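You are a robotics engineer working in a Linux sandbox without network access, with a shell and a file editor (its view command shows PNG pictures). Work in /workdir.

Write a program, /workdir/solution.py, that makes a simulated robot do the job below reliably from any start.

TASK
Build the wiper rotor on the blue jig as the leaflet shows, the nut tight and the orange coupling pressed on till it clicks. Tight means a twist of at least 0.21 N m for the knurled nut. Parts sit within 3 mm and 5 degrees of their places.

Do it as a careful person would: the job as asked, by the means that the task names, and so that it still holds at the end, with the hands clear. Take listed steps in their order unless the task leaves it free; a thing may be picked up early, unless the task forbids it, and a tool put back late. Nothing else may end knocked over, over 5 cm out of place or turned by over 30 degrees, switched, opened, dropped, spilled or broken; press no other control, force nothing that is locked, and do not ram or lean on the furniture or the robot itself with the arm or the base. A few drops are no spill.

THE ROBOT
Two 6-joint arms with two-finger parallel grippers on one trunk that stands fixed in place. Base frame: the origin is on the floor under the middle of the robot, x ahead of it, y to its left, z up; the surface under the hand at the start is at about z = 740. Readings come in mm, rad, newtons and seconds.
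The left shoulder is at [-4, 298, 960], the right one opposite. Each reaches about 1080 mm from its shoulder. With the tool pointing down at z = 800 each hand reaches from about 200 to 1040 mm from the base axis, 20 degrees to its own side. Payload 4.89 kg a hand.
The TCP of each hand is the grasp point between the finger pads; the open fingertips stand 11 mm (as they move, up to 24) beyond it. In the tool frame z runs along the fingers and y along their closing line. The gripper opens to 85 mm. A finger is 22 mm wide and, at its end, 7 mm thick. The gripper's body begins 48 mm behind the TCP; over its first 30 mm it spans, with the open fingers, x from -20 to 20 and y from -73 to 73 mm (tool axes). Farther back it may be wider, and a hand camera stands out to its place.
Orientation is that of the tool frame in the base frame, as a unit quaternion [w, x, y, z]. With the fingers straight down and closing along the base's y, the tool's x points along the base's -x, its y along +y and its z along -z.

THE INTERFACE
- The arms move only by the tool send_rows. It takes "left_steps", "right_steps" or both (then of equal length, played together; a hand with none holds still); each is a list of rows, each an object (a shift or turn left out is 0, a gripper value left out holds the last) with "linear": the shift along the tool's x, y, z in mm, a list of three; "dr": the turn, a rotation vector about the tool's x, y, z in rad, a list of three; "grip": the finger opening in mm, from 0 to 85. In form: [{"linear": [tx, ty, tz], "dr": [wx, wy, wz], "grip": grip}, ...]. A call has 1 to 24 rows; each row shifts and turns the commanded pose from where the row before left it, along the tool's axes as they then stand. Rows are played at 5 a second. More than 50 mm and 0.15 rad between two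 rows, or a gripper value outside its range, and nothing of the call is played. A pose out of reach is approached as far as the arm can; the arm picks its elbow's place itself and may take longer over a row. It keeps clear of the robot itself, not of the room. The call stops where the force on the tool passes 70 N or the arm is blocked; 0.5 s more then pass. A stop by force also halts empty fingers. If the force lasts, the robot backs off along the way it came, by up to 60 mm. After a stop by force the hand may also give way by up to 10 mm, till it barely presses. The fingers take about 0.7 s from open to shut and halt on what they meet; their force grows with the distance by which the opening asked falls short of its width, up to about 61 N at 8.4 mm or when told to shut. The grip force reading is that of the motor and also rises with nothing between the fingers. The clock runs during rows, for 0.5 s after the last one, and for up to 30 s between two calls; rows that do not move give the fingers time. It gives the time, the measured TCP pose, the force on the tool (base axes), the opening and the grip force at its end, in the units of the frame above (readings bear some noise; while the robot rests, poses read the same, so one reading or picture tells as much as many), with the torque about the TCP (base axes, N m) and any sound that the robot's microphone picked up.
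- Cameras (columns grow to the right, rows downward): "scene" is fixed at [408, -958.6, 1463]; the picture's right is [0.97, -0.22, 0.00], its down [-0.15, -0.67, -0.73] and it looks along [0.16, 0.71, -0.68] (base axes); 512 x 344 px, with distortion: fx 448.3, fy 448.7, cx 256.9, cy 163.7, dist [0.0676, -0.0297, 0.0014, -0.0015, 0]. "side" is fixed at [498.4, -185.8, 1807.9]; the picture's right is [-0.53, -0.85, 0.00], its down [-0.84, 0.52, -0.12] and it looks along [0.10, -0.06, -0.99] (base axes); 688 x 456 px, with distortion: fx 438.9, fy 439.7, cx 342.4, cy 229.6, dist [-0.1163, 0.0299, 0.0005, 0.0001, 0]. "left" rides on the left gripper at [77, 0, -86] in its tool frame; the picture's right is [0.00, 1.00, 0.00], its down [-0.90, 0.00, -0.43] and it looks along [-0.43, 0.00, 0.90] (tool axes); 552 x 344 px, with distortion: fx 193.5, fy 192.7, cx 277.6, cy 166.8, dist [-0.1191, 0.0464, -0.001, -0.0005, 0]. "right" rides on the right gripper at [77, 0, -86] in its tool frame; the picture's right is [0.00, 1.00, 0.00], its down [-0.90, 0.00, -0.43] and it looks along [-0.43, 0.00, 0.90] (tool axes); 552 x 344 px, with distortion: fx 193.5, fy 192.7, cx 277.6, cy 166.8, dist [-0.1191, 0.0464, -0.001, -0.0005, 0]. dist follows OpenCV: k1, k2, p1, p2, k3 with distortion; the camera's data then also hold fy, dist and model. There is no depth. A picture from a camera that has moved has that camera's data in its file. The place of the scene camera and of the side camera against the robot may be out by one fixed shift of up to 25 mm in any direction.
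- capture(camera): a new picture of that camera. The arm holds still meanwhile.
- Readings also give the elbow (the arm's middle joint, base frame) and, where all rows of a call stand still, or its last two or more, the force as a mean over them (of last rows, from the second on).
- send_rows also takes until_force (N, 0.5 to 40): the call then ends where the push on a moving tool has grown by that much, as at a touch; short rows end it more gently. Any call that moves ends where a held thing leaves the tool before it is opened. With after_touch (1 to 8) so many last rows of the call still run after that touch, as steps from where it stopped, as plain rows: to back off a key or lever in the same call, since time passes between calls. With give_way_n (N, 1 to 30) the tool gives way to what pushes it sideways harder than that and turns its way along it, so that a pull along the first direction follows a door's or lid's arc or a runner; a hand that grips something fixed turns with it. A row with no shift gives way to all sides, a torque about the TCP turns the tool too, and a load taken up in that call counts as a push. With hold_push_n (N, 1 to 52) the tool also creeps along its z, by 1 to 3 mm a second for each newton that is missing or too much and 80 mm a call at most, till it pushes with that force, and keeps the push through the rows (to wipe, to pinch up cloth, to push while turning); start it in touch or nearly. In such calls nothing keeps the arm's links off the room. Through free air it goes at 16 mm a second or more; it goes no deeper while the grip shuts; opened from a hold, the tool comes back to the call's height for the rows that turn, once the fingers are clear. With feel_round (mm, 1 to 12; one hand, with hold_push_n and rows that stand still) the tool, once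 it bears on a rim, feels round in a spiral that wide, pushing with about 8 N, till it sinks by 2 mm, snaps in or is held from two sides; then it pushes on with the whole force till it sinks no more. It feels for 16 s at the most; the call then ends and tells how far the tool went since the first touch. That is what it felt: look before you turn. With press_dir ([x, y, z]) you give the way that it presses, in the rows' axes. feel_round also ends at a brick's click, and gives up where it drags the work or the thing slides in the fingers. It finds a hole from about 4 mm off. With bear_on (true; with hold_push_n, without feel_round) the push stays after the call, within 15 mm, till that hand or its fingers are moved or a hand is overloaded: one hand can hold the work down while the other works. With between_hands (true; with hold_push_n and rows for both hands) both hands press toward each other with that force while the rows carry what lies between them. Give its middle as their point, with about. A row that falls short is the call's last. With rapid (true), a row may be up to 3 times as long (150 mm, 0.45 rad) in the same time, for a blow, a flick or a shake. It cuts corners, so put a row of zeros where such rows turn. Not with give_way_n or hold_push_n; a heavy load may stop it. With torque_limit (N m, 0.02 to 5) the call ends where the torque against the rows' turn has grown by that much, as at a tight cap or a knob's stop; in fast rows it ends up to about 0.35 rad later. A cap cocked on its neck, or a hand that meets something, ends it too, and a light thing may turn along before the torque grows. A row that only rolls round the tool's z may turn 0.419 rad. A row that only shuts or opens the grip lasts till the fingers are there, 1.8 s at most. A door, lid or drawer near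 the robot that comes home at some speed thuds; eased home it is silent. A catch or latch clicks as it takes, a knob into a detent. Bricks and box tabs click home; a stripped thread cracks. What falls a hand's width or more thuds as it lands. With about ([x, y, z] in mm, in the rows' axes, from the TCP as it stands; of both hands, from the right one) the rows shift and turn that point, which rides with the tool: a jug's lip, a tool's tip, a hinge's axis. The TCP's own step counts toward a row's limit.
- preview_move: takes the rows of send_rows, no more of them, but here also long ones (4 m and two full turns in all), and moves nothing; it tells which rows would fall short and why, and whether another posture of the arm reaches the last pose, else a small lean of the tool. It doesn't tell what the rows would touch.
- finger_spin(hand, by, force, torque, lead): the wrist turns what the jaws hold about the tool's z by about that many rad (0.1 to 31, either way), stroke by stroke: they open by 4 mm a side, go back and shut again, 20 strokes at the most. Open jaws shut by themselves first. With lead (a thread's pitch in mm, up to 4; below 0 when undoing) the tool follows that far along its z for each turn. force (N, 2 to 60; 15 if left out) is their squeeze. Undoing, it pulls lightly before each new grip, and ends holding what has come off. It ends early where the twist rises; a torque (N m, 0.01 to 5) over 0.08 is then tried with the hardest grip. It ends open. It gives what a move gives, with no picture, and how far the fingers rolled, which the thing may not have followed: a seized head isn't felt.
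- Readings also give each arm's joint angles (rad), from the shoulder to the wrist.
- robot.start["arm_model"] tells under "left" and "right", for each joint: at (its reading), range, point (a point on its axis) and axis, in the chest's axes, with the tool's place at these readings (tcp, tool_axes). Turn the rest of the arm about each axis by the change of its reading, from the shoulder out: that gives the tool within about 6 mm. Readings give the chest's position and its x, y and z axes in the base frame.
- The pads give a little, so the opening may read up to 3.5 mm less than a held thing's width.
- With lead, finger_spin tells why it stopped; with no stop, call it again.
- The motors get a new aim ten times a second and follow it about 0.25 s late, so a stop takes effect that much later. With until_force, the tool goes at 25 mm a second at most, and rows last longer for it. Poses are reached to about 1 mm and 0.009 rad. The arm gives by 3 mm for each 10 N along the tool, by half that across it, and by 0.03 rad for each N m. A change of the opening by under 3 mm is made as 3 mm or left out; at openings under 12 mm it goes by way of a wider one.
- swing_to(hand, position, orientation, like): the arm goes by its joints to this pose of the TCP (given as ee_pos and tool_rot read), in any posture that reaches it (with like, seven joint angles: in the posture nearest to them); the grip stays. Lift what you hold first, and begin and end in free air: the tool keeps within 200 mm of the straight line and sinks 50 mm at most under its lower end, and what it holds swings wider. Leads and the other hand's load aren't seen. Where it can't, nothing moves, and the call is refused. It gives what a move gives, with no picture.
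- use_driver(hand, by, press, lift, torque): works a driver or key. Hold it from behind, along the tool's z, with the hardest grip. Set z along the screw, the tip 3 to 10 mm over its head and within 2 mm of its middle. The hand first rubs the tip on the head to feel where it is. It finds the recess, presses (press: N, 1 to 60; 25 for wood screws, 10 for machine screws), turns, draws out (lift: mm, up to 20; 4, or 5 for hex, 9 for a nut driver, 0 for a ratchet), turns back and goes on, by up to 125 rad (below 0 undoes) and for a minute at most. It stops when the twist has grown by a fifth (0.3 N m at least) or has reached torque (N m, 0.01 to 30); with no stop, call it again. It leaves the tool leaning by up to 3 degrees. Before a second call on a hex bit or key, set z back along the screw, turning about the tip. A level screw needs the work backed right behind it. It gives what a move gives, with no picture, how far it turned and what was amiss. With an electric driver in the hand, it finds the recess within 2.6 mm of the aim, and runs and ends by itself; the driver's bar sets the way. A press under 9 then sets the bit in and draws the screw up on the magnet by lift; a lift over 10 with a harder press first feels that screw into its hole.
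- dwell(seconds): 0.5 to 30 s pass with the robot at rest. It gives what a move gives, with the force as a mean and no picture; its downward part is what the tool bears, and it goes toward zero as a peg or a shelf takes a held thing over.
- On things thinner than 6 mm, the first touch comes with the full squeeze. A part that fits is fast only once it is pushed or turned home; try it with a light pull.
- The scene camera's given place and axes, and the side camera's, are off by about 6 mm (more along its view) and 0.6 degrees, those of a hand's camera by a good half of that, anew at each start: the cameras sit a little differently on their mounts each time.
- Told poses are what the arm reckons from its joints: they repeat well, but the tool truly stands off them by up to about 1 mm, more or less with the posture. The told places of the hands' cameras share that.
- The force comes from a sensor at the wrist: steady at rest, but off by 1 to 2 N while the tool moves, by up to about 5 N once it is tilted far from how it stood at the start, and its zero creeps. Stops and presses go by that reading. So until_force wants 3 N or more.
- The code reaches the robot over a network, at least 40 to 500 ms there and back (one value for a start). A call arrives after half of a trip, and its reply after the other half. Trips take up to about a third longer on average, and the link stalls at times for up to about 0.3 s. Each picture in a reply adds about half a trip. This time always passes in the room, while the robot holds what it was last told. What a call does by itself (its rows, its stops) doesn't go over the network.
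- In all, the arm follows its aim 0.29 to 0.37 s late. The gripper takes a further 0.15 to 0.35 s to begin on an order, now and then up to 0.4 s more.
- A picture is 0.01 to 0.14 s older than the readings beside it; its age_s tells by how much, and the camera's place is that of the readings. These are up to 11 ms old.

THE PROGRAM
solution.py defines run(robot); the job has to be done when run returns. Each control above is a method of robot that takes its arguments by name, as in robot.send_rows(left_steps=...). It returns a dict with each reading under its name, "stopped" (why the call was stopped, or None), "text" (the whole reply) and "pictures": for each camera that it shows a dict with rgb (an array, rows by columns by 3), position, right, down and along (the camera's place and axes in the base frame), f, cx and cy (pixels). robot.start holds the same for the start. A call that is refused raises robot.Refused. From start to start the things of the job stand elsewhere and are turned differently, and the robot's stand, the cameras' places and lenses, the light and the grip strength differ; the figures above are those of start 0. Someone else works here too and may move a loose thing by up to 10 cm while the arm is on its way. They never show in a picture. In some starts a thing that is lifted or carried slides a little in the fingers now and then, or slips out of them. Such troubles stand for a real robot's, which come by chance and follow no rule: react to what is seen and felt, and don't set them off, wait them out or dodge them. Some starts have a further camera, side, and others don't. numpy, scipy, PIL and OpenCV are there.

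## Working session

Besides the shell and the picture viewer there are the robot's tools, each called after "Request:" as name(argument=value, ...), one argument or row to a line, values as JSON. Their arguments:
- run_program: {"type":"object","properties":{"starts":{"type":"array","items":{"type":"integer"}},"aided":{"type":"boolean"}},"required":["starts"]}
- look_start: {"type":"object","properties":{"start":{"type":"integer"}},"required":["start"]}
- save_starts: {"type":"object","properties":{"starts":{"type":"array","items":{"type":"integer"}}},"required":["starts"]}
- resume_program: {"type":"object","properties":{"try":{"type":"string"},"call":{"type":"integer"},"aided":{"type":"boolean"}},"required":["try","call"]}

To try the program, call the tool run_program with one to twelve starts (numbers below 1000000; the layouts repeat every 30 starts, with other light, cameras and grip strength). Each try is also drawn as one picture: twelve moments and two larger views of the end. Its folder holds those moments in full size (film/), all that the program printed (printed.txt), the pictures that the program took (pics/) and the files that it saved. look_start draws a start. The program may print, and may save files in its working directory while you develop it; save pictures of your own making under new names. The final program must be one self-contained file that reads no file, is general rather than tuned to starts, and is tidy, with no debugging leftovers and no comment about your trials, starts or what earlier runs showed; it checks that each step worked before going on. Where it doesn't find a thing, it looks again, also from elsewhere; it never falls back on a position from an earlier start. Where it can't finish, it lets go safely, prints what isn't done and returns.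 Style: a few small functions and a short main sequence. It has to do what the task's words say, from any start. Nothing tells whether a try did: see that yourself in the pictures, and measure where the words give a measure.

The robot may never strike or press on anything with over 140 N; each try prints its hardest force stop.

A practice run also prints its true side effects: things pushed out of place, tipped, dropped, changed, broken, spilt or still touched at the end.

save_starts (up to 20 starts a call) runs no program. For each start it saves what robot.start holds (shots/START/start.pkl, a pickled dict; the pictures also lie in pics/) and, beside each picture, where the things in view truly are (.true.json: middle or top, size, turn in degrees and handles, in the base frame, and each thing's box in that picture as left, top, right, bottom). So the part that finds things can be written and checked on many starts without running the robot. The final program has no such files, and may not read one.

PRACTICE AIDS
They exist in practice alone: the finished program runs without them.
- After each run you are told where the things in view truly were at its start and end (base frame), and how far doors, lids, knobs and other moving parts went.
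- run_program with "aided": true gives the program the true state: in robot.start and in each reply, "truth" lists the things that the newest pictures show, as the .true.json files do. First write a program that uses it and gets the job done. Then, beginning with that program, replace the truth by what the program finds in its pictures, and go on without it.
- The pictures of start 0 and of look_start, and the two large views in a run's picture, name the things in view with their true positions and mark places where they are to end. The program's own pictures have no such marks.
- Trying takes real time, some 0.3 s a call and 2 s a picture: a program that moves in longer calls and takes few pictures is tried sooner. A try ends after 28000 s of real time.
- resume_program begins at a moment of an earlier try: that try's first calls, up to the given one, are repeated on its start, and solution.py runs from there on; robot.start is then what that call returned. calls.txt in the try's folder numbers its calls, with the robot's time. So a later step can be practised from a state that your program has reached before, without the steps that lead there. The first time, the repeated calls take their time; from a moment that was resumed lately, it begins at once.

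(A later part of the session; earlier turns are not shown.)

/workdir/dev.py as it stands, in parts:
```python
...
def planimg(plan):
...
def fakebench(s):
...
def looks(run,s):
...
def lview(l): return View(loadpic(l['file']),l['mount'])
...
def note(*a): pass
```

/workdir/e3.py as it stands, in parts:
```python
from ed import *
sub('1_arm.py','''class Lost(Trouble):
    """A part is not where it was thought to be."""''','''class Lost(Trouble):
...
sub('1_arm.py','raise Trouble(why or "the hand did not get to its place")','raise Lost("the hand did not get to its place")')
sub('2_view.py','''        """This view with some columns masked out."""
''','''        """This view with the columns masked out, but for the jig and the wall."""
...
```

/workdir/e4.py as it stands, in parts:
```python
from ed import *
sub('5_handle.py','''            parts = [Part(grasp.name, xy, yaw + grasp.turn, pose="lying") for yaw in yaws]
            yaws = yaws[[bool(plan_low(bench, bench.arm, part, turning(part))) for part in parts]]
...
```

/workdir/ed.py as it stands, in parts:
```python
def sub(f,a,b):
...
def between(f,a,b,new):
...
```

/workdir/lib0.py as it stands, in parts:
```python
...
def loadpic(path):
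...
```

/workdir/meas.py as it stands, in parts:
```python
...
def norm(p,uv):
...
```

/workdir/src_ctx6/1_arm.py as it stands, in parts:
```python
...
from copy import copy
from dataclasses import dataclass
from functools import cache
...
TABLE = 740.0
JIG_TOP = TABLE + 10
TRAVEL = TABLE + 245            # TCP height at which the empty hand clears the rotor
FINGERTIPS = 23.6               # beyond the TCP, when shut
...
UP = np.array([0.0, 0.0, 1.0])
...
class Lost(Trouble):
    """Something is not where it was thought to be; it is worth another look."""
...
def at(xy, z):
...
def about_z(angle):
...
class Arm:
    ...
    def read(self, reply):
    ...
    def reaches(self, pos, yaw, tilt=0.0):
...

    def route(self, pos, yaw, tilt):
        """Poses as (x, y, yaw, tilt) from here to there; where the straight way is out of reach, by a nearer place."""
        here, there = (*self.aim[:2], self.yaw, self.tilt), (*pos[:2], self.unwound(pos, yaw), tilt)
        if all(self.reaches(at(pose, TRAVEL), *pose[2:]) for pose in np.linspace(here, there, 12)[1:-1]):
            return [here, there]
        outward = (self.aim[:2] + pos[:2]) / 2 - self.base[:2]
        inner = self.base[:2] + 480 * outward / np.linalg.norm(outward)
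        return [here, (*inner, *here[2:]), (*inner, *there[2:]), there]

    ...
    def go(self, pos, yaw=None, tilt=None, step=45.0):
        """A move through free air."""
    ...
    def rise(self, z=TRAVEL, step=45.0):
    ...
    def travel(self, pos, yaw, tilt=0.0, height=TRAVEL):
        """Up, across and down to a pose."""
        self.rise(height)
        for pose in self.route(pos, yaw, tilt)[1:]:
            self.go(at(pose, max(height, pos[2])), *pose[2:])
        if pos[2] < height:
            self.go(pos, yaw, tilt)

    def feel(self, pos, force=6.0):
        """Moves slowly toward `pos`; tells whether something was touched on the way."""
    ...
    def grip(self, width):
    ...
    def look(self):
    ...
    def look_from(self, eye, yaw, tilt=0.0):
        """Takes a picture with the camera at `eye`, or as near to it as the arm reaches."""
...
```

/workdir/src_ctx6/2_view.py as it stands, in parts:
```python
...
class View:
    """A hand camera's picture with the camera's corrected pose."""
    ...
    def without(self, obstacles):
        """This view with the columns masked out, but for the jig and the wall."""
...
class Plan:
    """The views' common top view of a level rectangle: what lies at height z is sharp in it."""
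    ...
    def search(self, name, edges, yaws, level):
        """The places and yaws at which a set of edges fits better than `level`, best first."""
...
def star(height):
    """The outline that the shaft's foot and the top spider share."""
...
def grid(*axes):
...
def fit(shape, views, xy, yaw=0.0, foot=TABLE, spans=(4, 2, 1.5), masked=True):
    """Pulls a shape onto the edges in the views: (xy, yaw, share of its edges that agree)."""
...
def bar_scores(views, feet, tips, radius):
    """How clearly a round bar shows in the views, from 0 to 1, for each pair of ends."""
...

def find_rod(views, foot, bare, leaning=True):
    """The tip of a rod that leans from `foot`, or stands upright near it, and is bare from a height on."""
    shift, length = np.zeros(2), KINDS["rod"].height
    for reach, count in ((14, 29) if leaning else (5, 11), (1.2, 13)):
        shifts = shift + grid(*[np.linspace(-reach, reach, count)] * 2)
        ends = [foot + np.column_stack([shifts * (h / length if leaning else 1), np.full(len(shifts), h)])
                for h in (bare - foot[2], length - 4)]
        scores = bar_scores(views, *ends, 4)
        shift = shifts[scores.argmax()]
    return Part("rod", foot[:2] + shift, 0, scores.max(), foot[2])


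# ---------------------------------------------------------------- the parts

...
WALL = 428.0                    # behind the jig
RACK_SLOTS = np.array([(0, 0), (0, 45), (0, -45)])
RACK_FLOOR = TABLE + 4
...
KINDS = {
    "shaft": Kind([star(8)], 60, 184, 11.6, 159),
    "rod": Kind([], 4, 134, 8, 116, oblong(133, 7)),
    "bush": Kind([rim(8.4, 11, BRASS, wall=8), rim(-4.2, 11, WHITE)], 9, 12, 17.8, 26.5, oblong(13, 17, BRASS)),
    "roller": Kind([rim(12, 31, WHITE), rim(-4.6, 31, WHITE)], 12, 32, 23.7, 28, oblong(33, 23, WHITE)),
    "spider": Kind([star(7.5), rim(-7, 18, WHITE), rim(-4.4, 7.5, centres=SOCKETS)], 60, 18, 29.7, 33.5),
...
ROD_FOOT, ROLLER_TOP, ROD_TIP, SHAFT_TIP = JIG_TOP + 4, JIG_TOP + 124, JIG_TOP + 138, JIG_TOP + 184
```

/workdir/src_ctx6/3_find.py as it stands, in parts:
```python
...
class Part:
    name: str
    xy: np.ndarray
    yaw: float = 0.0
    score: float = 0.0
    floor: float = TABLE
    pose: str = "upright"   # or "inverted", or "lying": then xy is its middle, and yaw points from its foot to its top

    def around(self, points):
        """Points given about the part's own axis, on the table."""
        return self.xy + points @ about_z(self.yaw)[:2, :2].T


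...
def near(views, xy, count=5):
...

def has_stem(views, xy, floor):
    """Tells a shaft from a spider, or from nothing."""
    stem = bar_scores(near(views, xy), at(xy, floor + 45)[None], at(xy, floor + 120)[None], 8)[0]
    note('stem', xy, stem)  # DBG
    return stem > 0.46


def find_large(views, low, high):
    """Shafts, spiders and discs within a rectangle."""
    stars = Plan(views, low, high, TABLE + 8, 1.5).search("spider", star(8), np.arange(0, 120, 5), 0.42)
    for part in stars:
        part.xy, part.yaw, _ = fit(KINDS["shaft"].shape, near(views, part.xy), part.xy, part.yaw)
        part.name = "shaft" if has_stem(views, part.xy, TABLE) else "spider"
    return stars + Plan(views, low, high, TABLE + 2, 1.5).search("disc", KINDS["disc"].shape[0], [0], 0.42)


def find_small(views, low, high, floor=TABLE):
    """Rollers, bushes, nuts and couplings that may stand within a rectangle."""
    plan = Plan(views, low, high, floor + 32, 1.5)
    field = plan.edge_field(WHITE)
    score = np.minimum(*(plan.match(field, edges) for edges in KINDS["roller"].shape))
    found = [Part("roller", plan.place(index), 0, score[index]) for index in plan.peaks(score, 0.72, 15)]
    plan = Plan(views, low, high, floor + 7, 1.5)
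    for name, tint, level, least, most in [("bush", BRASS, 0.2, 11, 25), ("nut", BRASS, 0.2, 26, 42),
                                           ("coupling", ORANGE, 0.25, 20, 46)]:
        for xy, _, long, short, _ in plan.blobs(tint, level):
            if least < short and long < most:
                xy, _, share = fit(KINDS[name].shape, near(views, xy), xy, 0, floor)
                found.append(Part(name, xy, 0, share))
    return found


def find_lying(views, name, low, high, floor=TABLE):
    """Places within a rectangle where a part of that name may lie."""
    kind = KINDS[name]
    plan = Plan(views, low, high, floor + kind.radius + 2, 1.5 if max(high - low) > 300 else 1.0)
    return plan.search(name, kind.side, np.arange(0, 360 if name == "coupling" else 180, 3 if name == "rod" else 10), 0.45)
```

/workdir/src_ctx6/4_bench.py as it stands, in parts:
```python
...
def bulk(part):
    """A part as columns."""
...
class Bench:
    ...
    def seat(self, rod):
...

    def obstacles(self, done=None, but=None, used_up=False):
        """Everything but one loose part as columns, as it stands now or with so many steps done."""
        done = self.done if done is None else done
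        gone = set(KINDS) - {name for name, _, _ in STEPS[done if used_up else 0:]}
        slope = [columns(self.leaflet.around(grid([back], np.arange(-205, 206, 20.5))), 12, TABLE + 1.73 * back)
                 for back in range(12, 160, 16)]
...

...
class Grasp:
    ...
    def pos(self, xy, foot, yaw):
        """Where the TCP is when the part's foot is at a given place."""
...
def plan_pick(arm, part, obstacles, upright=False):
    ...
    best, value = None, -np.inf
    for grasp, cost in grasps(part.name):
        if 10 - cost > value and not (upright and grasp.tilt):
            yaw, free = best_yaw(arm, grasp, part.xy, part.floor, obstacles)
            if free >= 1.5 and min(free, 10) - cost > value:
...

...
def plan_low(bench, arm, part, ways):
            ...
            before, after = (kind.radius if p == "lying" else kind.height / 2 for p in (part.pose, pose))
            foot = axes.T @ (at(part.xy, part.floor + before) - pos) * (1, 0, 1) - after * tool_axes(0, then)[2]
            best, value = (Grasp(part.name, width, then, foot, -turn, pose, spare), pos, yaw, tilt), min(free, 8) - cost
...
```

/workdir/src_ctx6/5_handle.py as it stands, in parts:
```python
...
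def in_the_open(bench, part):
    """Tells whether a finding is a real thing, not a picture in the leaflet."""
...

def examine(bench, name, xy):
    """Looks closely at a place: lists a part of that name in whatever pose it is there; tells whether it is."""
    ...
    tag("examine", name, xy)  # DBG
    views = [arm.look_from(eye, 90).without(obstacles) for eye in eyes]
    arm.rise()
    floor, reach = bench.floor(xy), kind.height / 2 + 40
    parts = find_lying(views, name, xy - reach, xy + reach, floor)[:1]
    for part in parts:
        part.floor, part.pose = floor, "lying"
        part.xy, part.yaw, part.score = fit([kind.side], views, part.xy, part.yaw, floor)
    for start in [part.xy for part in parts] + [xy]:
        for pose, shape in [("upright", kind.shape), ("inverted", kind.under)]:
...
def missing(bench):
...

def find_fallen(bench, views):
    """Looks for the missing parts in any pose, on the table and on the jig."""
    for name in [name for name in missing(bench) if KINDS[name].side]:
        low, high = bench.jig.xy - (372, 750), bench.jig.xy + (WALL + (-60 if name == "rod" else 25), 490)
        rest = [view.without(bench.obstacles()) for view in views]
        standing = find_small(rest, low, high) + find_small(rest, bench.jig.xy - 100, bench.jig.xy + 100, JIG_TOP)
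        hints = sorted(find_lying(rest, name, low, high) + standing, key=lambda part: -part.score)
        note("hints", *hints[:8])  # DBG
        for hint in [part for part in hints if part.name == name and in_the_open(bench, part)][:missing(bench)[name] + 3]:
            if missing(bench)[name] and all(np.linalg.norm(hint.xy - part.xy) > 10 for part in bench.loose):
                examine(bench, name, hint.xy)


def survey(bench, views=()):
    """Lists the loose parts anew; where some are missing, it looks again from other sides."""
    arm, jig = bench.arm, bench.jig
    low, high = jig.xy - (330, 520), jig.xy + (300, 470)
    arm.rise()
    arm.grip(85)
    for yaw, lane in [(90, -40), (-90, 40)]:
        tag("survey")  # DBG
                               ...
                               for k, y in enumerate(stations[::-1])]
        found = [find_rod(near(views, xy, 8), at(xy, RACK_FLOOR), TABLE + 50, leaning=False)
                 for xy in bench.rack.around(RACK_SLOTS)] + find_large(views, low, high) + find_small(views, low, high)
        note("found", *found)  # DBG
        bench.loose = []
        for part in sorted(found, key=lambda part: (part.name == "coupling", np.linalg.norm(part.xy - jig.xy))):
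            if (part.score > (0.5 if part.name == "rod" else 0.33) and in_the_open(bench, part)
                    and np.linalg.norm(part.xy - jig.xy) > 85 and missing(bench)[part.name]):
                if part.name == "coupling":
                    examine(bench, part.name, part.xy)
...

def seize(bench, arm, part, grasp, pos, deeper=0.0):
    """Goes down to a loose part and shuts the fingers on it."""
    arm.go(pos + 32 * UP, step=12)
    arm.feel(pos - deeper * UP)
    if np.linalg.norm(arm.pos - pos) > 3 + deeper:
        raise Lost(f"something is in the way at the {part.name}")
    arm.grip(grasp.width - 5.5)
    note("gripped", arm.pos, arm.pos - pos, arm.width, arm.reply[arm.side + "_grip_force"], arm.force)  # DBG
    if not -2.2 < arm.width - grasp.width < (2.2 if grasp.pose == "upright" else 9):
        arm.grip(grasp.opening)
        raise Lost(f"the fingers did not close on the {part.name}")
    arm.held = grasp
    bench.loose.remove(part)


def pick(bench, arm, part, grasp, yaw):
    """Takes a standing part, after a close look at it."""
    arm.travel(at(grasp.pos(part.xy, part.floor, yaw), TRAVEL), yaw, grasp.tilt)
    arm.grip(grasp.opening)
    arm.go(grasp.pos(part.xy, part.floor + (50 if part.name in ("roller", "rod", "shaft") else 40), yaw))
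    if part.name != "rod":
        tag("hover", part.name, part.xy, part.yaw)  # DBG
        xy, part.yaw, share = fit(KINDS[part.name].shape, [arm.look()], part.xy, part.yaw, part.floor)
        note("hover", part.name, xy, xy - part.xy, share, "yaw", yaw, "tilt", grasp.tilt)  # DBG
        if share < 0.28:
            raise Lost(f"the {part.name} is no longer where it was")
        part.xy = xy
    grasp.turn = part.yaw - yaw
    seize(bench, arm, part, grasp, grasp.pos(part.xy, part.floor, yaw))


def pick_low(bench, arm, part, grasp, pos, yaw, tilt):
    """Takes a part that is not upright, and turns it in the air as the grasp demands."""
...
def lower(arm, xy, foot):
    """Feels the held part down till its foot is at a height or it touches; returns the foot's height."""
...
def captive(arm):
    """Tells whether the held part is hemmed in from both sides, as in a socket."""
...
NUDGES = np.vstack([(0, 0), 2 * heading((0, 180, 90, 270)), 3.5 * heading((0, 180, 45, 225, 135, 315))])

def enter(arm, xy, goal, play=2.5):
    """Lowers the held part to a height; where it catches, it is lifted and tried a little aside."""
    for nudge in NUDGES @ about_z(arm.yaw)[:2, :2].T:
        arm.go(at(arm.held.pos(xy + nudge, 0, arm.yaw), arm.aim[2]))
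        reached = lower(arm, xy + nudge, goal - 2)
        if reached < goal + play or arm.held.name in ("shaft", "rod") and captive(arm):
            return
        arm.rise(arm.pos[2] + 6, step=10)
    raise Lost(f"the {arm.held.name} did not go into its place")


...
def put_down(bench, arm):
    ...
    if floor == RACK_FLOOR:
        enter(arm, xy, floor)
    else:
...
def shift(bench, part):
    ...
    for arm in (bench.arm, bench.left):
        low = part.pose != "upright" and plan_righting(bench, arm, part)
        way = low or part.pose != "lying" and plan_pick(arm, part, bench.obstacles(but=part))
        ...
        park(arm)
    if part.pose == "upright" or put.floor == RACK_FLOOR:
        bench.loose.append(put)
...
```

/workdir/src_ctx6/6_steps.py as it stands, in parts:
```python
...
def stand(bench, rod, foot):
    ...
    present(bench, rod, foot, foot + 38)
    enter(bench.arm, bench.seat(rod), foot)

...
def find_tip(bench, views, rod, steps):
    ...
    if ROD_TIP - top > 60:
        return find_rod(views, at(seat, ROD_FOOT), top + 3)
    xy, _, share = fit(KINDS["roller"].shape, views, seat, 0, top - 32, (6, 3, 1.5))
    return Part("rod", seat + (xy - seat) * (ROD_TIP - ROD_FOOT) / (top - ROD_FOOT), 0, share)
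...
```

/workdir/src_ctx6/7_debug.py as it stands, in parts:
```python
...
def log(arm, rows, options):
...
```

View /workdir/v/a.png

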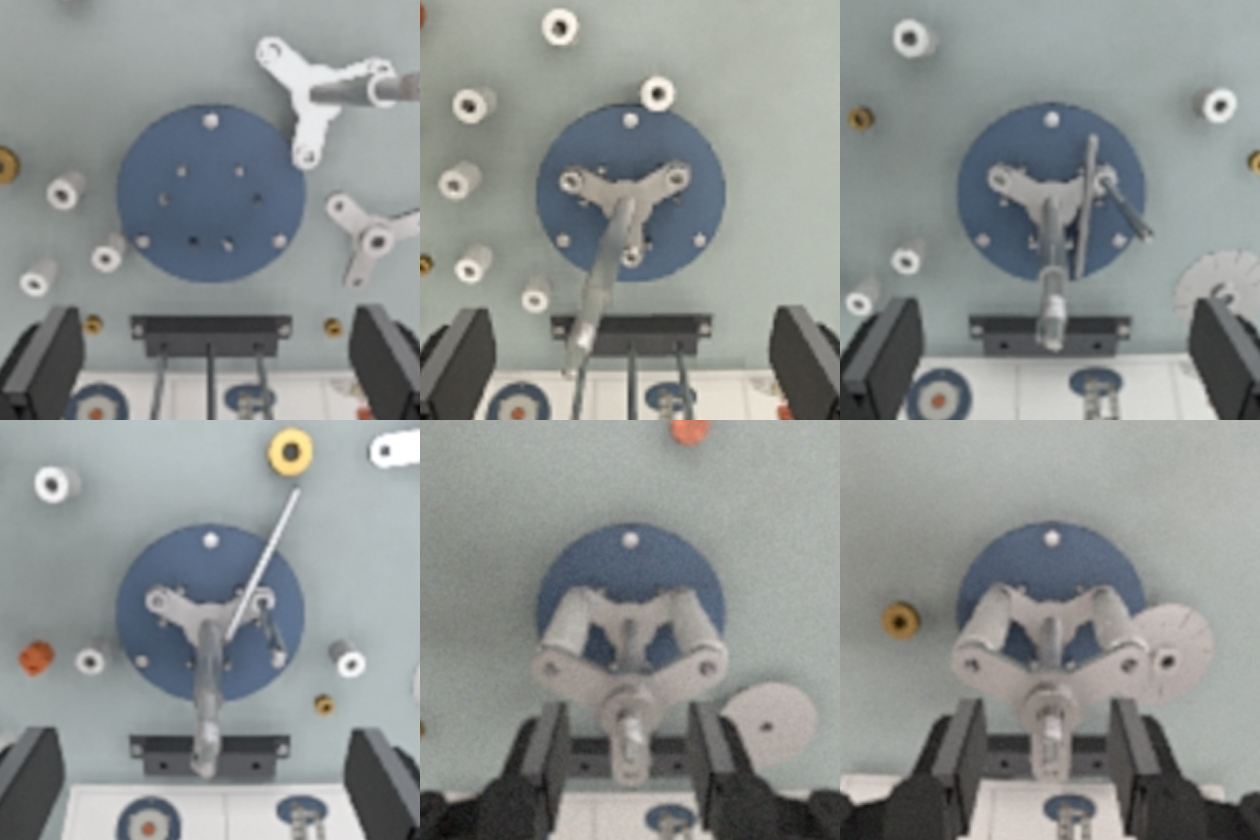

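```bash
cd /workdir && cat > e1.py <<'E'
from ed import *
# rods: foot is the slot; lying at several heights
between('3_find.py','def find_lying(',None,'''def find_lying(views, name, low, high, floor=TABLE):
    """Places within a rectangle where a part of that name may lie, the best first; a rod may lie across things."""
    kind, found = KINDS[name], []
    yaws = np.arange(0, 360 if name == "coupling" else 180, 3 if name == "rod" else 10)
    for floor in TABLE + np.arange(0, 19, 6) if name == "rod" else [floor]:
        plan = Plan(views, low, high, floor + kind.radius + 2, 1.5 if max(high - low) > 300 else 1.0)
        found += [replace(part, floor=floor, pose="lying") for part in plan.search(name, kind.side, yaws, 0.45)]
    return best_apart(found)


def find_raised(views, name, low, high):
    """Places within a rectangle where a shaft, spider or disc may rest with an edge on something, the best first."""
    edges, found = KINDS[name].shape[0], []
    for floor in TABLE + np.arange(0, 25, 6):
        plan = Plan(views, low, high, floor + edges.points[0, 2], 1.5)
        found += [replace(part, floor=floor, pose="askew")
                  for part in plan.search(name, edges, [0] if name == "disc" else np.arange(0, 120, 5), 0.25)]
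    return best_apart(found)


def best_apart(parts):
    parts = sorted(parts, key=lambda part: -part.score)
    return [part for k, part in enumerate(parts) if all(np.linalg.norm(part.xy - p.xy) > 20 for p in parts[:k])]
''')
sub('1_arm.py','from dataclasses import dataclass','from dataclasses import dataclass, replace')
E
python3 e1.py && cat > t42.py <<'E'
from dev import *
import re,time
def bench_of(run,s,done):
    b=fakebench(s); L=open(f'runs/{run:03d}_start{s}/log.txt').read().splitlines()
    r=[l for l in L if ' rack ' in l][0]
    g=lambda n:(lambda m:Part(n,np.array([float(m[1]),float(m[2])]),float(m[3])))(re.search(n+r' \[ *([-\d.]+) +([-\d.]+) *\] yaw ([-\d.]+)',r))
    b.jig,b.rack,b.leaflet=g('jig'),g('rack'),g('leaflet'); b.done=done
    f=[l for l in L if ' found ' in l][-1]; b.loose=[]
    for n,x,y,yaw,sc in re.findall(r'(\w+) \[ *([-\d.]+) +([-\d.]+) *\] yaw ([-\d.]+) sc ([-\d.]+)',f):
        p=Part(n,np.array([float(x),float(y)]),float(yaw),float(sc),TABLE+4*(n=='rod'))
        if p.score>(0.5 if n=='rod' else .33) and np.linalg.norm(p.xy-b.jig.xy)>85 and in_the_open(b,p) and missing(b)[n]: b.loose.append(p)
    return b
def last(L,tag,n): return [lview(l) for l in L if l['tag'] and l['tag'][0]==tag][-n:]
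if __name__=='__main__':
  for s,name,done in ((122,'shaft',0),(145,'shaft',0),(123,'rod',3),(127,'rod',3),(125,'disc',17),(128,'disc',17)):
    L=looks(26,s); b=bench_of(26,s,done); b.loose=[p for p in b.loose if p.name!=name or name=='rod']; print(s,name,'missing',missing(b),'jig',b.jig.xy)
    for tag,n in (('survey',14),('round',6)):
        V=last(L,tag,n)
        if not V: continue
        ob=b.obstacles(); ob=ob[ob[:,3]>JIG_TOP+17]; t=time.time()
        V=[v.without(ob) for v in V]; low,high=b.jig.xy-(372,750),b.jig.xy+(368,490)
        H=(find_lying if name=='rod' else find_raised)(V,name,low,high)
        print('  ',tag,'%.0fs'%(time.time()-t),[((h.xy-b.jig.xy).round().tolist(),int(h.yaw),h.floor-TABLE,round(float(h.score),2)) for h in H if in_the_open(b,h)][:5])
E
python3 t42.py
```

```text
122 shaft missing Counter({'shaft': 1}) jig [ 726.2 -249.5]
   survey 9s [([34.0, 148.0], 110, np.float64(0.0), 0.9), ([-90.0, 82.0], 110, np.float64(6.0), 0.69), ([75.0, 28.0], 20, np.float64(0.0), 0.32), ([22.0, 74.0], 75, np.float64(12.0), 0.3), ([75.0, -26.0], 100, np.float64(6.0), 0.3)]
   round 7s [([34.0, 148.0], 110, np.float64(0.0), 0.9), ([-88.0, 81.0], 110, np.float64(12.0), 0.71), ([-100.0, 21.0], 50, np.float64(6.0), 0.29), ([-21.0, 74.0], 55, np.float64(12.0), 0.28), ([24.0, 86.0], 60, np.float64(18.0), 0.27)]
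145 shaft missing Counter({'shaft': 1}) jig [ 725.3 -299.2]
   survey 8s [([-4.0, -5.0], 5, np.float64(18.0), 0.87), ([94.0, 277.0], 80, np.float64(0.0), 0.84), ([75.0, 27.0], 20, np.float64(6.0), 0.33), ([-105.0, -155.0], 75, np.float64(12.0), 0.31), ([76.0, -30.0], 100, np.float64(0.0), 0.29)]
   round 7s [([-4.0, -5.0], 5, np.float64(12.0), 0.92), ([94.0, 277.0], 80, np.float64(0.0), 0.82), ([74.0, -35.0], 95, np.float64(0.0), 0.31), ([75.0, 28.0], 20, np.float64(6.0), 0.3), ([-15.0, 79.0], 100, np.float64(0.0), 0.29)]
123 rod missing Counter() jig [ 625.1 -299.3]
   survey 16s [([-364.0, -459.0], 90, np.float64(18.0), 0.71), ([-368.0, 230.0], 90, np.float64(18.0), 0.61), ([-366.0, 278.0], 90, np.float64(18.0), 0.59), ([171.0, 134.0], 93, np.float64(12.0), 0.59), ([-369.0, 131.0], 90, np.float64(12.0), 0.55)]
   round 16s [([176.0, -135.0], 90, np.float64(12.0), 0.59), ([176.0, 98.0], 93, np.float64(6.0), 0.58), ([178.0, 14.0], 93, np.float64(6.0), 0.58), ([-363.0, 101.0], 90, np.float64(18.0), 0.57), ([174.0, -9.0], 90, np.float64(12.0), 0.53)]
127 rod missing Counter() jig [ 626.1 -200.5]
   survey 16s [([-364.0, -456.0], 90, np.float64(18.0), 0.74), ([-366.0, 186.0], 90, np.float64(18.0), 0.63), ([184.0, 198.0], 90, np.float64(12.0), 0.6), ([-81.0, 54.0], 156, np.float64(6.0), 0.57), ([-368.0, 114.0], 90, np.float64(12.0), 0.57)]
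   round 13s [([-363.0, 123.0], 90, np.float64(18.0), 0.75), ([-57.0, 44.0], 156, np.float64(0.0), 0.61), ([-86.0, 56.0], 156, np.float64(6.0), 0.58), ([182.0, 178.0], 90, np.float64(18.0), 0.58), ([-360.0, -14.0], 90, np.float64(18.0), 0.56)]
125 disc missing Counter({'disc': 1}) jig [ 625.6 -199.3]
   survey 4s [([108.0, 132.0], 0, np.float64(12.0), 0.74), ([26.0, -24.0], 0, np.float64(0.0), 0.28), ([-18.0, -34.0], 0, np.float64(18.0), 0.28), ([-3.0, 36.0], 0, np.float64(18.0), 0.27)]
128 disc missing Counter({'disc': 1}) jig [ 674.6 -199.3]
   survey 4s [([33.0, 99.0], 0, np.float64(6.0), 0.89), ([36.0, 2.0], 0, np.float64(0.0), 0.33), ([-18.0, -34.0], 0, np.float64(18.0), 0.29), ([-30.0, 26.0], 0, np.float64(0.0), 0.29)]
```

```bash
cd /workdir && grep -n "STEP\|TORT\|STOP" runs/026_start123/log.txt runs/026_start127/log.txt | cut -c1-120; cat > t43.py <<'E'
from t42 import *
ims=[]
for s,done in ((123,2),(127,2)):
    L=looks(26,s); b=bench_of(26,s,done); b.loose=[p for p in b.loose]
    ob=b.obstacles(); ob=ob[ob[:,3]>JIG_TOP+17]; low,high=b.jig.xy-150,b.jig.xy+150
    row=[]
    for tag,n in (('survey',14),('round',6),('inspect',4)):
        V=[v.without(ob) for v in last(L,tag,n)]
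        row.append(planimg(Plan(V,low,high,TABLE+20,0.75)))
        H=find_lying(V,'rod',low,high)
        print(s,tag,[((h.xy-b.jig.xy).round().tolist(),int(h.yaw),int(h.floor-TABLE),round(float(h.score),2)) for h in H if in_the_open(b,h)][:5])
    ims.append(np.hstack(row))
cv2.imwrite('v/a.png',np.vstack(ims))
E
python3 t43.py
```

```text
runs/026_start123/log.txt:7:#50 STEP 0 shaft None 66.4
runs/026_start123/log.txt:20:#91 STEP 1 rod 0 134.8
runs/026_start123/log.txt:28:#123 STEP 2 rod 1 181.8
runs/026_start123/log.txt:31:#130 TORTURE rod [765.2, -253.7, 928.6]
runs/026_start123/log.txt:96:#418 STEP 3 rod 2 553.6
runs/026_start123/log.txt:97:#418 STOPPED no rod was found
runs/026_start127/log.txt:13:#74 STEP 0 shaft None 138.4
runs/026_start127/log.txt:22:#99 STEP 1 rod 0 189.4
runs/026_start127/log.txt:29:#131 STEP 2 rod 1 250.0
runs/026_start127/log.txt:32:#139 TORTURE rod [636.1, -157.9, 929.1]
runs/026_start127/log.txt:54:#255 STEP 3 rod 2 492.1
runs/026_start127/log.txt:55:#255 STOPPED no rod was found
123 survey []
123 round [([-2.0, 35.0], 156, 6, 0.6)]
123 inspect [([1.0, 28.0], 177, 18, 0.73)]
127 survey [([-75.0, 51.0], 156, 6, 0.61), ([-24.0, 29.0], 156, 18, 0.56)]
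127 round [([-50.0, 40.0], 156, 0, 0.63), ([-79.0, 52.0], 159, 12, 0.6)]
127 inspect [([-47.0, 37.0], 156, 18, 0.67)]
```

View /workdir/v/a.png

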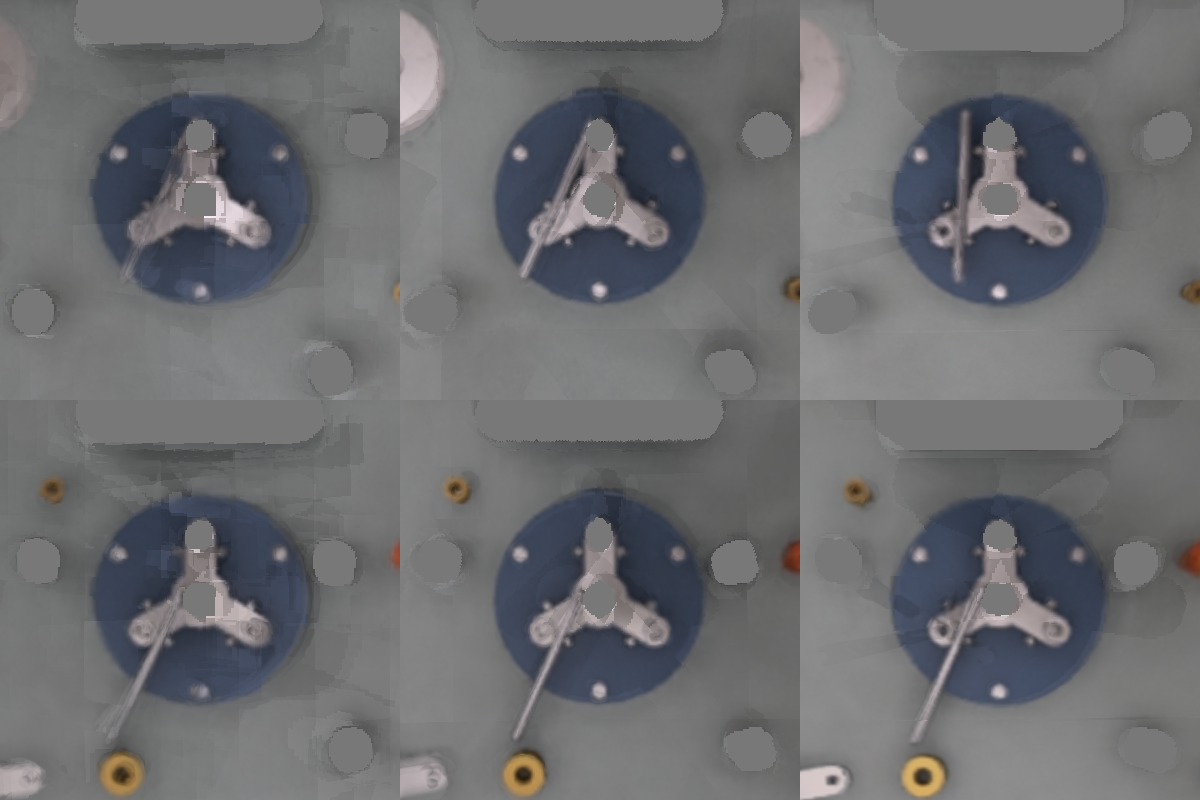

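```bash
cd /workdir && cat > e2.py <<'E'
from ed import *
between('2_view.py','def find_rod(','# ---------------------------------------------------------------- the parts','''def find_bar(views, foot, bare, radius, reach):
    """A bar that leans from `foot` and is bare between two heights over it: (its lean per mm of height, score)."""
    lean = np.zeros(2)
    for reach, count in (reach, 29), (reach / 12, 13):
        leans = lean + grid(*[np.linspace(-reach, reach, count)] * 2)
        scores = bar_scores(views, *[foot + height * np.insert(leans, 2, 1, axis=1) for height in bare], radius)
        lean = leans[scores.argmax()]
    return lean, scores.max()


''')
between('3_find.py','def has_stem(','def find_small(','''def best_apart(parts):
    parts = sorted(parts, key=lambda part: -part.score)
    return [part for k, part in enumerate(parts) if all(np.linalg.norm(part.xy - p.xy) > 20 for p in parts[:k])]


def find_stem(views, xy, floor, reach=0.0):
    """The lean of a shaft's stem, or None where there is no stem."""
    lean, score = find_bar(near(views, xy), at(xy, floor), (45, 120), 8, reach)
    note('stem', xy, lean, score)  # DBG
    return lean if score > 0.46 + reach / 4 else None


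def find_large(views, low, high):
    """Shafts, spiders and discs within a rectangle; those that rest on something are askew."""
    found = []
    for floor, (name, yaws) in product(RAISED, [("spider", np.arange(0, 120, 5)), ("disc", [0])]):
        edges = KINDS[name].shape[0]
        plan = Plan(views, low, high, floor + edges.points[0, 2], 1.5)
        found += [replace(part, floor=floor, pose="askew" if floor > TABLE else "upright")
                  for part in plan.search(name, edges, yaws, 0.42)]
    found = best_apart(found)
    for part in found:
        if part.name == "spider":
            part.xy, part.yaw, _ = fit(KINDS["shaft"].shape, near(views, part.xy), part.xy, part.yaw, part.floor)
            lean = find_stem(views, part.xy, part.floor, 0.3 * (part.pose == "askew"))
            if lean is not None:
                part.name, part.xy = "shaft", part.xy + lean * KINDS["shaft"].hang
    return found


''')
between('3_find.py','def find_lying(',None,'''def find_lying(views, name, low, high, floors):
    """Places within a rectangle where a part of that name may lie on one of several levels, the best first."""
    kind, found = KINDS[name], []
    yaws = np.arange(0, 360 if name == "coupling" else 180, 3 if name == "rod" else 10)
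    for floor in floors:
        plan = Plan(views, low, high, floor + kind.radius + 2, 1.5 if max(high - low) > 300 else 1.0)
        found += [replace(part, floor=floor, pose="lying") for part in plan.search(name, kind.side, yaws, 0.45)]
    return best_apart(found)
''')
sub('3_find.py','''    pose: str = "upright"   # or "inverted", or "lying": then xy is its middle, and yaw points from its foot to its top''',
 '''    pose: str = "upright"   # or "inverted"; "askew", with xy where it is gripped; "lying", with yaw from foot to top''')
sub('1_arm.py','''TRAVEL = TABLE''','''RAISED = TABLE + np.arange(0, 25, 6)    # levels at which a part may rest across others
TRAVEL = TABLE''')
E
python3 e2.py && cat > t44.py <<'E'
from t42 import *
import dev
for run,ss in ((23,(100,102,104,105,107,109,110,111,112,113)),(26,(122,145,123,127,125,128,144,149))):
  for s in ss:
    L=looks(run,s); b=bench_of(run,s,0); R=[l for l in L if l['side']=='right']
    first=[i for i,l in enumerate(R) if l['tag']][0]; mount=R[first]['mount']
    sets=[[View(loadpic(l['file']),mount) for l in R[first-6:first+7]]]
    if run==26: sets.append(last(L,'survey',7))
    for V in sets:
        out=[]; dev.note=lambda *a: out.append(round(float(a[-1]),2))
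        t=time.time(); F=find_large(V,b.jig.xy-(330,520),b.jig.xy+(300,470))
        rods=[find_bar(near(V,xy,8),at(xy,RACK_FLOOR),(46,130),4,0.06) for xy in b.rack.around(RACK_SLOTS)]
        print(s,len(V),'%.0fs'%(time.time()-t),[(h.name[:3],*(h.xy-b.jig.xy).round().astype(int).tolist(),int(h.floor-TABLE),round(float(h.score),2)) for h in F if in_the_open(b,h)],out,[round(float(r[1]),2) for r in rods],flush=True)
E
python3 t44.py
```

```text
100 13 10s [('spi', -162, 238, 6, 0.85), ('dis', 74, 308, 6, 0.76), ('sha', -205, -53, 6, 0.6)] [0.48, 0.62] [0.56, 0.62, 0.64]
102 13 8s [('spi', -123, 331, 0, 0.89), ('dis', 82, 286, 0, 0.78), ('sha', -59, 186, 6, 0.67)] [0.14, 0.63] [0.64, 0.64, 0.66]
104 13 10s [('spi', -143, 215, 0, 0.89), ('dis', 58, 172, 0, 0.87), ('sha', -210, 8, 0, 0.66)] [0.26, 0.65] [0.62, 0.62, 0.62]
105 13 10s [('spi', -224, 253, 0, 0.86), ('sha', -59, 133, 6, 0.72), ('dis', 40, 330, 6, 0.59)] [0.19, 0.54] [0.64, 0.57, 0.6]
107 13 10s [('dis', 76, 233, 0, 0.82), ('sha', -119, 139, 0, 0.76), ('spi', -101, 378, 0, 0.72)] [0.66, 0.12] [0.68, 0.61, 0.64]
109 13 12s [('spi', 53, 318, 0, 0.83), ('dis', 116, 200, 0, 0.74), ('sha', -11, 162, 0, 0.7)] [0.3, 0.67] [0.66, 0.68, 0.68]
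110 13 9s [('spi', -194, 108, 0, 0.93), ('dis', 126, 238, 0, 0.65), ('sha', -17, 311, 6, 0.49)] [0.32, 0.61] [0.64, 0.6, 0.64]
111 13 11s [('spi', -211, 325, 0, 0.79), ('dis', 88, 255, 0, 0.71), ('sha', -67, 172, 0, 0.71)] [0.2, 0.65] [0.64, 0.64, 0.66]
112 13 11s [('spi', -150, 274, 0, 0.76), ('spi', -97, 101, 6, 0.73), ('dis', 86, 257, 0, 0.66)] [0.18, 0.52] [0.64, 0.61, 0.63]
113 13 10s [('spi', -52, 315, 0, 0.89), ('sha', -14, 160, 0, 0.69), ('dis', 126, 335, 0, 0.56)] [0.24, 0.67] [0.69, 0.66, 0.68]
122 13 9s [('spi', 34, 149, 0, 0.89), ('dis', 66, 350, 0, 0.72), ('sha', -127, 119, 0, 0.72)] [0.16, 0.69] [0.65, 0.61, 0.65]
122 7 8s [('spi', 34, 149, 0, 0.87), ('dis', 30, 320, 0, 0.84), ('sha', -112, 84, 6, 0.69)] [0.22, 0.6] [0.63, 0.64, 0.61]
145 13 10s [('dis', -214, 80, 0, 0.88), ('spi', 94, 278, 0, 0.8), ('sha', -140, 354, 6, 0.63)] [0.1, 0.65] [0.65, 0.65, 0.66]
145 7 8s [('sha', 11, -25, 18, 0.87), ('spi', 94, 277, 0, 0.82), ('dis', -213, 80, 0, 0.82)] [0.66, 0.27] [0.57, 0.68, 0.65]
123 13 10s [('dis', 99, 172, 0, 0.86), ('spi', -192, 325, 6, 0.82), ('sha', -228, 105, 0, 0.72)] [0.37, 0.67] [0.68, 0.57, 0.67]
123 7 9s [('spi', -194, 327, 0, 0.86), ('sha', 0, 0, 12, 0.74), ('dis', 99, 172, 0, 0.74)] [0.12, 0.68] [0.37, 0.4, 0.56]
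127 13 8s [('spi', -147, 178, 0, 0.9), ('dis', 57, 246, 0, 0.78), ('sha', -94, 359, 6, 0.52)] [0.09, 0.58] [0.65, 0.65, 0.61]
127 7 9s [('spi', -146, 177, 0, 0.91), ('sha', 0, -1, 12, 0.81), ('dis', 57, 246, 0, 0.77)] [0.16, 0.64] [0.44, 0.32, 0.59]
125 13 10s [('spi', 45, 326, 0, 0.74), ('sha', -8, 142, 6, 0.72), ('dis', 111, 206, 6, 0.7)] [0.25, 0.58] [0.64, 0.62, 0.62]
125 7 8s [('dis', 108, 131, 12, 0.78), ('sha', 0, 2, 12, 0.46)] [0.54] [0.33, 0.28, 0.28]
128 13 11s [('spi', -141, 305, 0, 0.87), ('sha', -102, 119, 0, 0.8), ('dis', 63, 188, 0, 0.75)] [0.17, 0.67] [0.63, 0.62, 0.63]
128 7 9s [('dis', 32, 100, 6, 0.64), ('sha', 0, 1, 6, 0.49), ('dis', -30, -2, 18, 0.43)] [0.56] [0.44, 0.26, 0.26]
144 13 11s [('spi', -251, 263, 0, 0.85), ('sha', -67, 171, 0, 0.71), ('dis', 171, 297, 0, 0.6)] [0.07, 0.65] [0.65, 0.61, 0.62]
144 7 10s [('spi', -86, 104, 0, 0.85), ('dis', 9, 302, 0, 0.82), ('sha', -1, -46, 12, 0.62)] [0.18, 0.57] [0.27, 0.22, 0.25]
149 13 13s [('spi', 0, 120, 6, 0.83), ('sha', -196, 82, 0, 0.72), ('dis', 160, 306, 0, 0.57)] [0.49, 0.65] [0.63, 0.62, 0.66]
149 7 12s [('dis', 40, 245, 6, 0.66), ('spi', -1, -1, 12, 0.5)] [0.48] [0.31, 0.25, 0.25]
```

```bash
cd /workdir && cat > e3.py <<'E'
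from ed import *
between('3_find.py','def find_stem(','def find_small(','''def has_stem(views, xy, floor):
    """Tells an upright shaft from a spider, or from nothing."""
    stem = bar_scores(near(views, xy), at(xy, floor + 45)[None], at(xy, floor + 120)[None], 8)[0]
    note('stem', xy, stem)  # DBG
    return stem > 0.46


def find_large(views, low, high):
    """The shaft, the spider and the disc, where they stand flat within a rectangle."""
    stars = {}
    for part in Plan(views, low, high, TABLE + 8, 1.5).search("spider", star(8), np.arange(0, 120, 5), 0.42):
        part.xy, part.yaw, _ = fit(KINDS["shaft"].shape, near(views, part.xy), part.xy, part.yaw)
        part.name = "shaft" if has_stem(views, part.xy, TABLE) else "spider"
        stars.setdefault(part.name, part)
    return [*stars.values(), *Plan(views, low, high, TABLE + 2, 1.5).search("disc", KINDS["disc"].shape[0], [0], 0.42)]


def find_askew(views, name, low, high):
    """Places within a rectangle where a shaft, spider or disc may rest on something, the best first."""
    edges, found = KINDS[name].shape[0], []
    for floor in RAISED:
        plan = Plan(views, low, high, floor + edges.points[0, 2], 1.5)
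        found += [replace(part, floor=floor, pose="askew")
                  for part in plan.search(name, edges, [0] if name == "disc" else np.arange(0, 120, 5), 0.42)]
    found = best_apart(found)
    for part in found if name == "shaft" else []:
        lean, part.score = find_bar(near(views, part.xy, 8), at(part.xy, part.floor), (45, 120), 8, 0.4)
        part.xy = part.xy + lean * KINDS[name].hang
    return [part for part in found if part.score > 0.42]


''')
sub('4_bench.py','''    def obstacles(self''','''    def on_jig(self, part):
        """Tells whether a standing part reaches over the jig's edge."""
        body = bulk(part)
        return min(np.linalg.norm(body[:, :2] - self.jig.xy, axis=1) - body[:, 2]) < 77

    def obstacles(self''')
sub('4_bench.py','''at(part.xy, part.floor + before)''','''at(part.xy, bench.floor(part.xy) + before)''')
sub('4_bench.py','''        if 10 - cost > value and not (upright and grasp.tilt):
''','''        grasp.spare += 6 * (part.pose == "askew")
        if 10 - cost > value and not (upright and grasp.tilt):
''')
sub('5_handle.py','''    views = [arm.look_from(eye, 90).without(obstacles) for eye in eyes]
    arm.rise()
    floor, reach = bench.floor(xy), kind.height / 2 + 40
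    parts = find_lying(views, name, xy - reach, xy + reach, floor)[:1]
    for part in parts:
        part.floor, part.pose = floor, "lying"
        part.xy, part.yaw, part.score = fit([kind.side], views, part.xy, part.yaw, floor)
''','''    views = unhidden(bench, name, [arm.look_from(eye, 90) for eye in eyes])
    arm.rise()
    floor, reach = bench.floor(xy), kind.height / 2 + 40
    across = name == "rod" and np.linalg.norm(xy - bench.jig.xy) < 150
    parts = find_lying(views, name, xy - reach, xy + reach, RAISED if across else [floor])[:1]
    for part in parts:
        part.xy, part.yaw, part.score = fit([kind.side], views, part.xy, part.yaw, part.floor)
''')
sub('5_handle.py','''def examine(bench''','''def unhidden(bench, name, views):
    """The views without the known things; a rod may lie across the low ones."""
    obstacles = bench.obstacles()
    return [view.without(obstacles[obstacles[:, 3] > (JIG_TOP + 17) * (name == "rod")]) for view in views]


def examine(bench''')
between('5_handle.py','def find_fallen(','def survey(','''def find_fallen(bench, views):
    """Looks for the missing parts in any pose, on the table and on the jig."""
    for name, count in missing(bench).items():
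        rest, jig = unhidden(bench, name, views), bench.jig.xy
        low, high = jig - (372, 750), jig + (WALL + (-60 if name == "rod" else 25), 490)
        if not KINDS[name].side:
            bench.loose += [part for part in find_askew(rest, name, low, high) if in_the_open(bench, part)][:1]
            note("askew", *bench.loose[-1:])  # DBG
            continue
        hints = (find_lying(rest, name, low, high, [TABLE]) + find_small(rest, low, high)
                 + find_lying(rest, name, jig - 160, jig + 160, RAISED[1:] if name == "rod" else [JIG_TOP])
                 + find_small(rest, jig - 100, jig + 100, JIG_TOP))
        hints = best_apart(part for part in hints if part.name == name and in_the_open(bench, part))
        note("hints", *hints[:8])  # DBG
        for hint in hints[:count + 3]:
            if missing(bench)[name] and all(np.linalg.norm(hint.xy - part.xy) > 10 for part in bench.loose):
                examine(bench, name, hint.xy)


''')
sub('5_handle.py','''        found = [find_rod(near(views, xy, 8), at(xy, RACK_FLOOR), TABLE + 50, leaning=False)
                 for xy in bench.rack.around(RACK_SLOTS)] + find_large(views, low, high) + find_small(views, low, high)
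''','''        found = find_racked(views, bench.rack) + find_large(views, low, high) + find_small(views, low, high)
''')
sub('5_handle.py','''            if (part.score > (0.5 if part.name == "rod" else 0.33) and in_the_open(bench, part)
                    and np.linalg.norm(part.xy - jig.xy) > 85 and missing(bench)[part.name]):
''','''            if part.score > 0.33 and in_the_open(bench, part) and not bench.on_jig(part) and missing(bench)[part.name]:
''')
sub('3_find.py','''def has_stem(''','''def find_racked(views, rack):
    """The rods that stand in the rack."""
    rods = [Part("rod", xy, 0, find_bar(near(views, xy, 8), at(xy, RACK_FLOOR), (46, 130), 4, 0.06)[1], RACK_FLOOR)
            for xy in rack.around(RACK_SLOTS)]
    return [rod for rod in rods if rod.score > 0.5]


def has_stem(''')
between('5_handle.py','def seize(','def pick_low(','''def seize(bench, arm, part, grasp, pos, deeper=0.0):
    """Goes down to a loose part and shuts the fingers on it; a wide plate may meet the fingertips early."""
    arm.go(pos + 32 * UP, step=12)
    arm.feel(pos - deeper * UP)
    if np.linalg.norm(arm.pos - pos) > (14 if part.name in ("spider", "disc") else 3 + deeper):
        raise Lost(f"something is in the way at the {part.name}")
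    arm.grip(grasp.width - 5.5)
    note("gripped", arm.pos, arm.pos - pos, arm.width, arm.reply[arm.side + "_grip_force"], arm.force)  # DBG
    if not -2.2 < arm.width - grasp.width < (9 if part.pose == "askew" or grasp.pose == "lying" else 2.2):
        arm.grip(grasp.opening)
        raise Lost(f"the fingers did not close on the {part.name}")
    arm.held = grasp
    bench.loose.remove(part)


def pick(bench, arm, part, grasp, yaw):
    """Takes a standing part, after a close look at it."""
    arm.travel(at(grasp.pos(part.xy, part.floor, yaw), TRAVEL), yaw, grasp.tilt)
    arm.grip(grasp.opening)
    arm.go(grasp.pos(part.xy, part.floor + (50 if part.name in ("roller", "rod", "shaft") else 40), yaw))
    if part.name != "rod" and part.pose != "askew":
        tag("hover", part.name, part.xy, part.yaw)  # DBG
        xy, part.yaw, share = fit(KINDS[part.name].shape, [arm.look()], part.xy, part.yaw, part.floor)
        note("hover", part.name, xy, xy - part.xy, share, "yaw", yaw, "tilt", grasp.tilt)  # DBG
        if share < 0.28:
            raise Lost(f"the {part.name} is no longer where it was")
        part.xy = xy
    grasp.turn = part.yaw - yaw
    seize(bench, arm, part, grasp, grasp.pos(part.xy, part.floor, yaw), deeper=6 * (part.pose == "askew"))


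''')
sub('5_handle.py','''    for nudge in NUDGES @ about_z(arm.yaw)[:2, :2].T:
        arm.go(at(arm.held.pos(xy + nudge, 0, arm.yaw), arm.aim[2]))
        reached = lower(arm, xy + nudge, goal - 2)
        if reached < goal + play or arm.held.name in ("shaft", "rod") and captive(arm):
            return
        arm.rise(arm.pos[2] + 6, step=10)
    raise Lost(f"the {arm.held.name} did not go into its place")
''','''    name = arm.held.name
    for nudge in NUDGES @ about_z(arm.yaw)[:2, :2].T:
        arm.go(at(arm.held.pos(xy + nudge, 0, arm.yaw), arm.aim[2]))
        down = lower(arm, xy + nudge, goal - 2) < goal + play
        if down and name != "rod" or name in ("shaft", "rod") and captive(arm):
            return
        arm.rise(max(arm.pos[2] + 6, arm.held.pos(xy, goal + clear, arm.yaw)[2]), step=10)
    raise Lost(f"the {name} did not go into its place")
''')
sub('5_handle.py','''def enter(arm, xy, goal, play=2.5):''','''def enter(arm, xy, goal, play=2.5, clear=0.0):''')
sub('5_handle.py','''        enter(arm, xy, floor)''','''        enter(arm, xy, floor, clear=33)''')
sub('6_steps.py','''    enter(bench.arm, bench.seat(rod), foot)''','''    enter(bench.arm, bench.seat(rod), foot, clear=17)''')
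sub('5_handle.py','''        low = part.pose != "upright" and plan_righting''','''        low = part.pose in ("lying", "inverted") and plan_righting''')
sub('5_handle.py','''    if part.pose == "upright" or put.floor == RACK_FLOOR:''','''    if part.pose in ("upright", "askew") or put.floor == RACK_FLOOR:''')
sub('6_steps.py','''        return find_rod(views, at(seat, ROD_FOOT), top + 3)
''','''        lean, score = find_bar(views, at(seat, ROD_FOOT), (top + 3 - ROD_FOOT, 130), 4, 0.105)
        return Part("rod", seat + lean * (ROD_TIP - ROD_FOOT), 0, score)
''')
sub('1_arm.py','''    def route(self, pos, yaw, tilt):''','''    def route(self, pos, yaw, tilt, height):''')
sub('1_arm.py','''self.reaches(at(pose, TRAVEL), *pose[2:])''','''self.reaches(at(pose, height), *pose[2:])''')
sub('1_arm.py','''self.route(pos, yaw, tilt)[1:]''','''self.route(pos, yaw, tilt, max(height, pos[2]))[1:]''')
E
python3 e3.py; sed -n '/^def carry/,/^def lower/p' src/5_handle.py; grep -n "TEXT\|LOST\|TORT" runs/026_start149/log.txt | cut -c1-330 | head
```

```text
def carry(bench, arm, xy, foot, yaw):
    """Brings the held part's foot to a place, steadily and no higher than the things on the way demand."""
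    grasp, obstacles = arm.held, bench.obstacles()
    goal = grasp.pos(xy, foot, yaw)
    poses = arm.route(goal, yaw, grasp.tilt)
    for way in np.linspace(poses[:-1], poses[1:], 40, axis=1):
        heights = np.maximum.accumulate([clear_height(arm, pose[:2], pose[2], obstacles) for pose in way])
        for leg in sorted({np.searchsorted(heights, heights[0] + 20) - 1, len(way) - 1}):
            arm.rise(heights[leg], step=20)
            arm.go(at(way[leg], max(heights[leg], arm.aim[2])), way[leg, 2], step=25)
    arm.go(goal, step=20)
    tag("over", grasp.name, xy, foot)  # DBG
    arm.look()  # DBG


def lower(arm, xy, foot):
30:#129 TORTURE rod [735.0, -208.0, 928.7]
31:#129 LOST the rod was let fall for practice
55:#274     TEXT time: 514.5 | left_ee_pos: [420.1, 520.7, 1079.6] | left_tool_rot: [0.0, 0.0, 1.0, 0.0] | left_ft_force: [1.0, 0.5, -0.8] | left_ft_torque: [-0.07, 0.14, 0.0] | left_grip_width: 85.3 | left_grip_force: 0.0 | left_joint angles: [-0.639, -0.339, 0.0, 2.009, 1.672, 1.571, -0.639] | left_elbow: [-48.9, 330.0, 1361.0
56:#275     TEXT time: 515.7 | left_ee_pos: [420.2, 520.6, 1079.6] | left_tool_rot: [0.0, 0.0, 1.0, 0.0] | left_ft_force: [1.0, 0.5, -0.5] | left_ft_torque: [-0.07, 0.15, -0.01] | left_grip_width: 85.3 | left_grip_force: 0.0 | left_joint angles: [-0.639, -0.339, 0.0, 2.009, 1.672, 1.571, -0.639] | left_elbow: [-48.9, 330.0, 1361
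57:#276     TEXT time: 517.4 | left_ee_pos: [420.1, 520.7, 1079.6] | left_tool_rot: [0.0, 0.0, 1.0, 0.0] | left_ft_force: [0.6, 0.6, -0.8] | left_ft_torque: [-0.09, 0.1, 0.0] | left_grip_width: 85.3 | left_grip_force: 0.1 | left_joint angles: [-0.639, -0.339, 0.0, 2.009, 1.672, 1.571, -0.639] | left_elbow: [-48.9, 330.0, 1361.0]
58:#276 LOST the hand did not get to its place
60:#277     TEXT time: 519.2 | left_ee_pos: [420.2, 520.7, 1079.6] | left_tool_rot: [0.0, 0.0, 1.0, 0.0] | left_ft_force: [0.8, 0.5, -0.7] | left_ft_torque: [-0.08, 0.12, 0.0] | left_grip_width: 85.3 | left_grip_force: 0.2 | left_joint angles: [-0.639, -0.339, 0.0, 2.009, 1.672, 1.571, -0.639] | left_elbow: [-48.9, 330.0, 1361.0
85:#409 LOST the fingers did not close on the bush
208:#836 TORTURE spider [725.5, -250.0, 992.4]
209:#836 LOST the spider was let fall for practice
```

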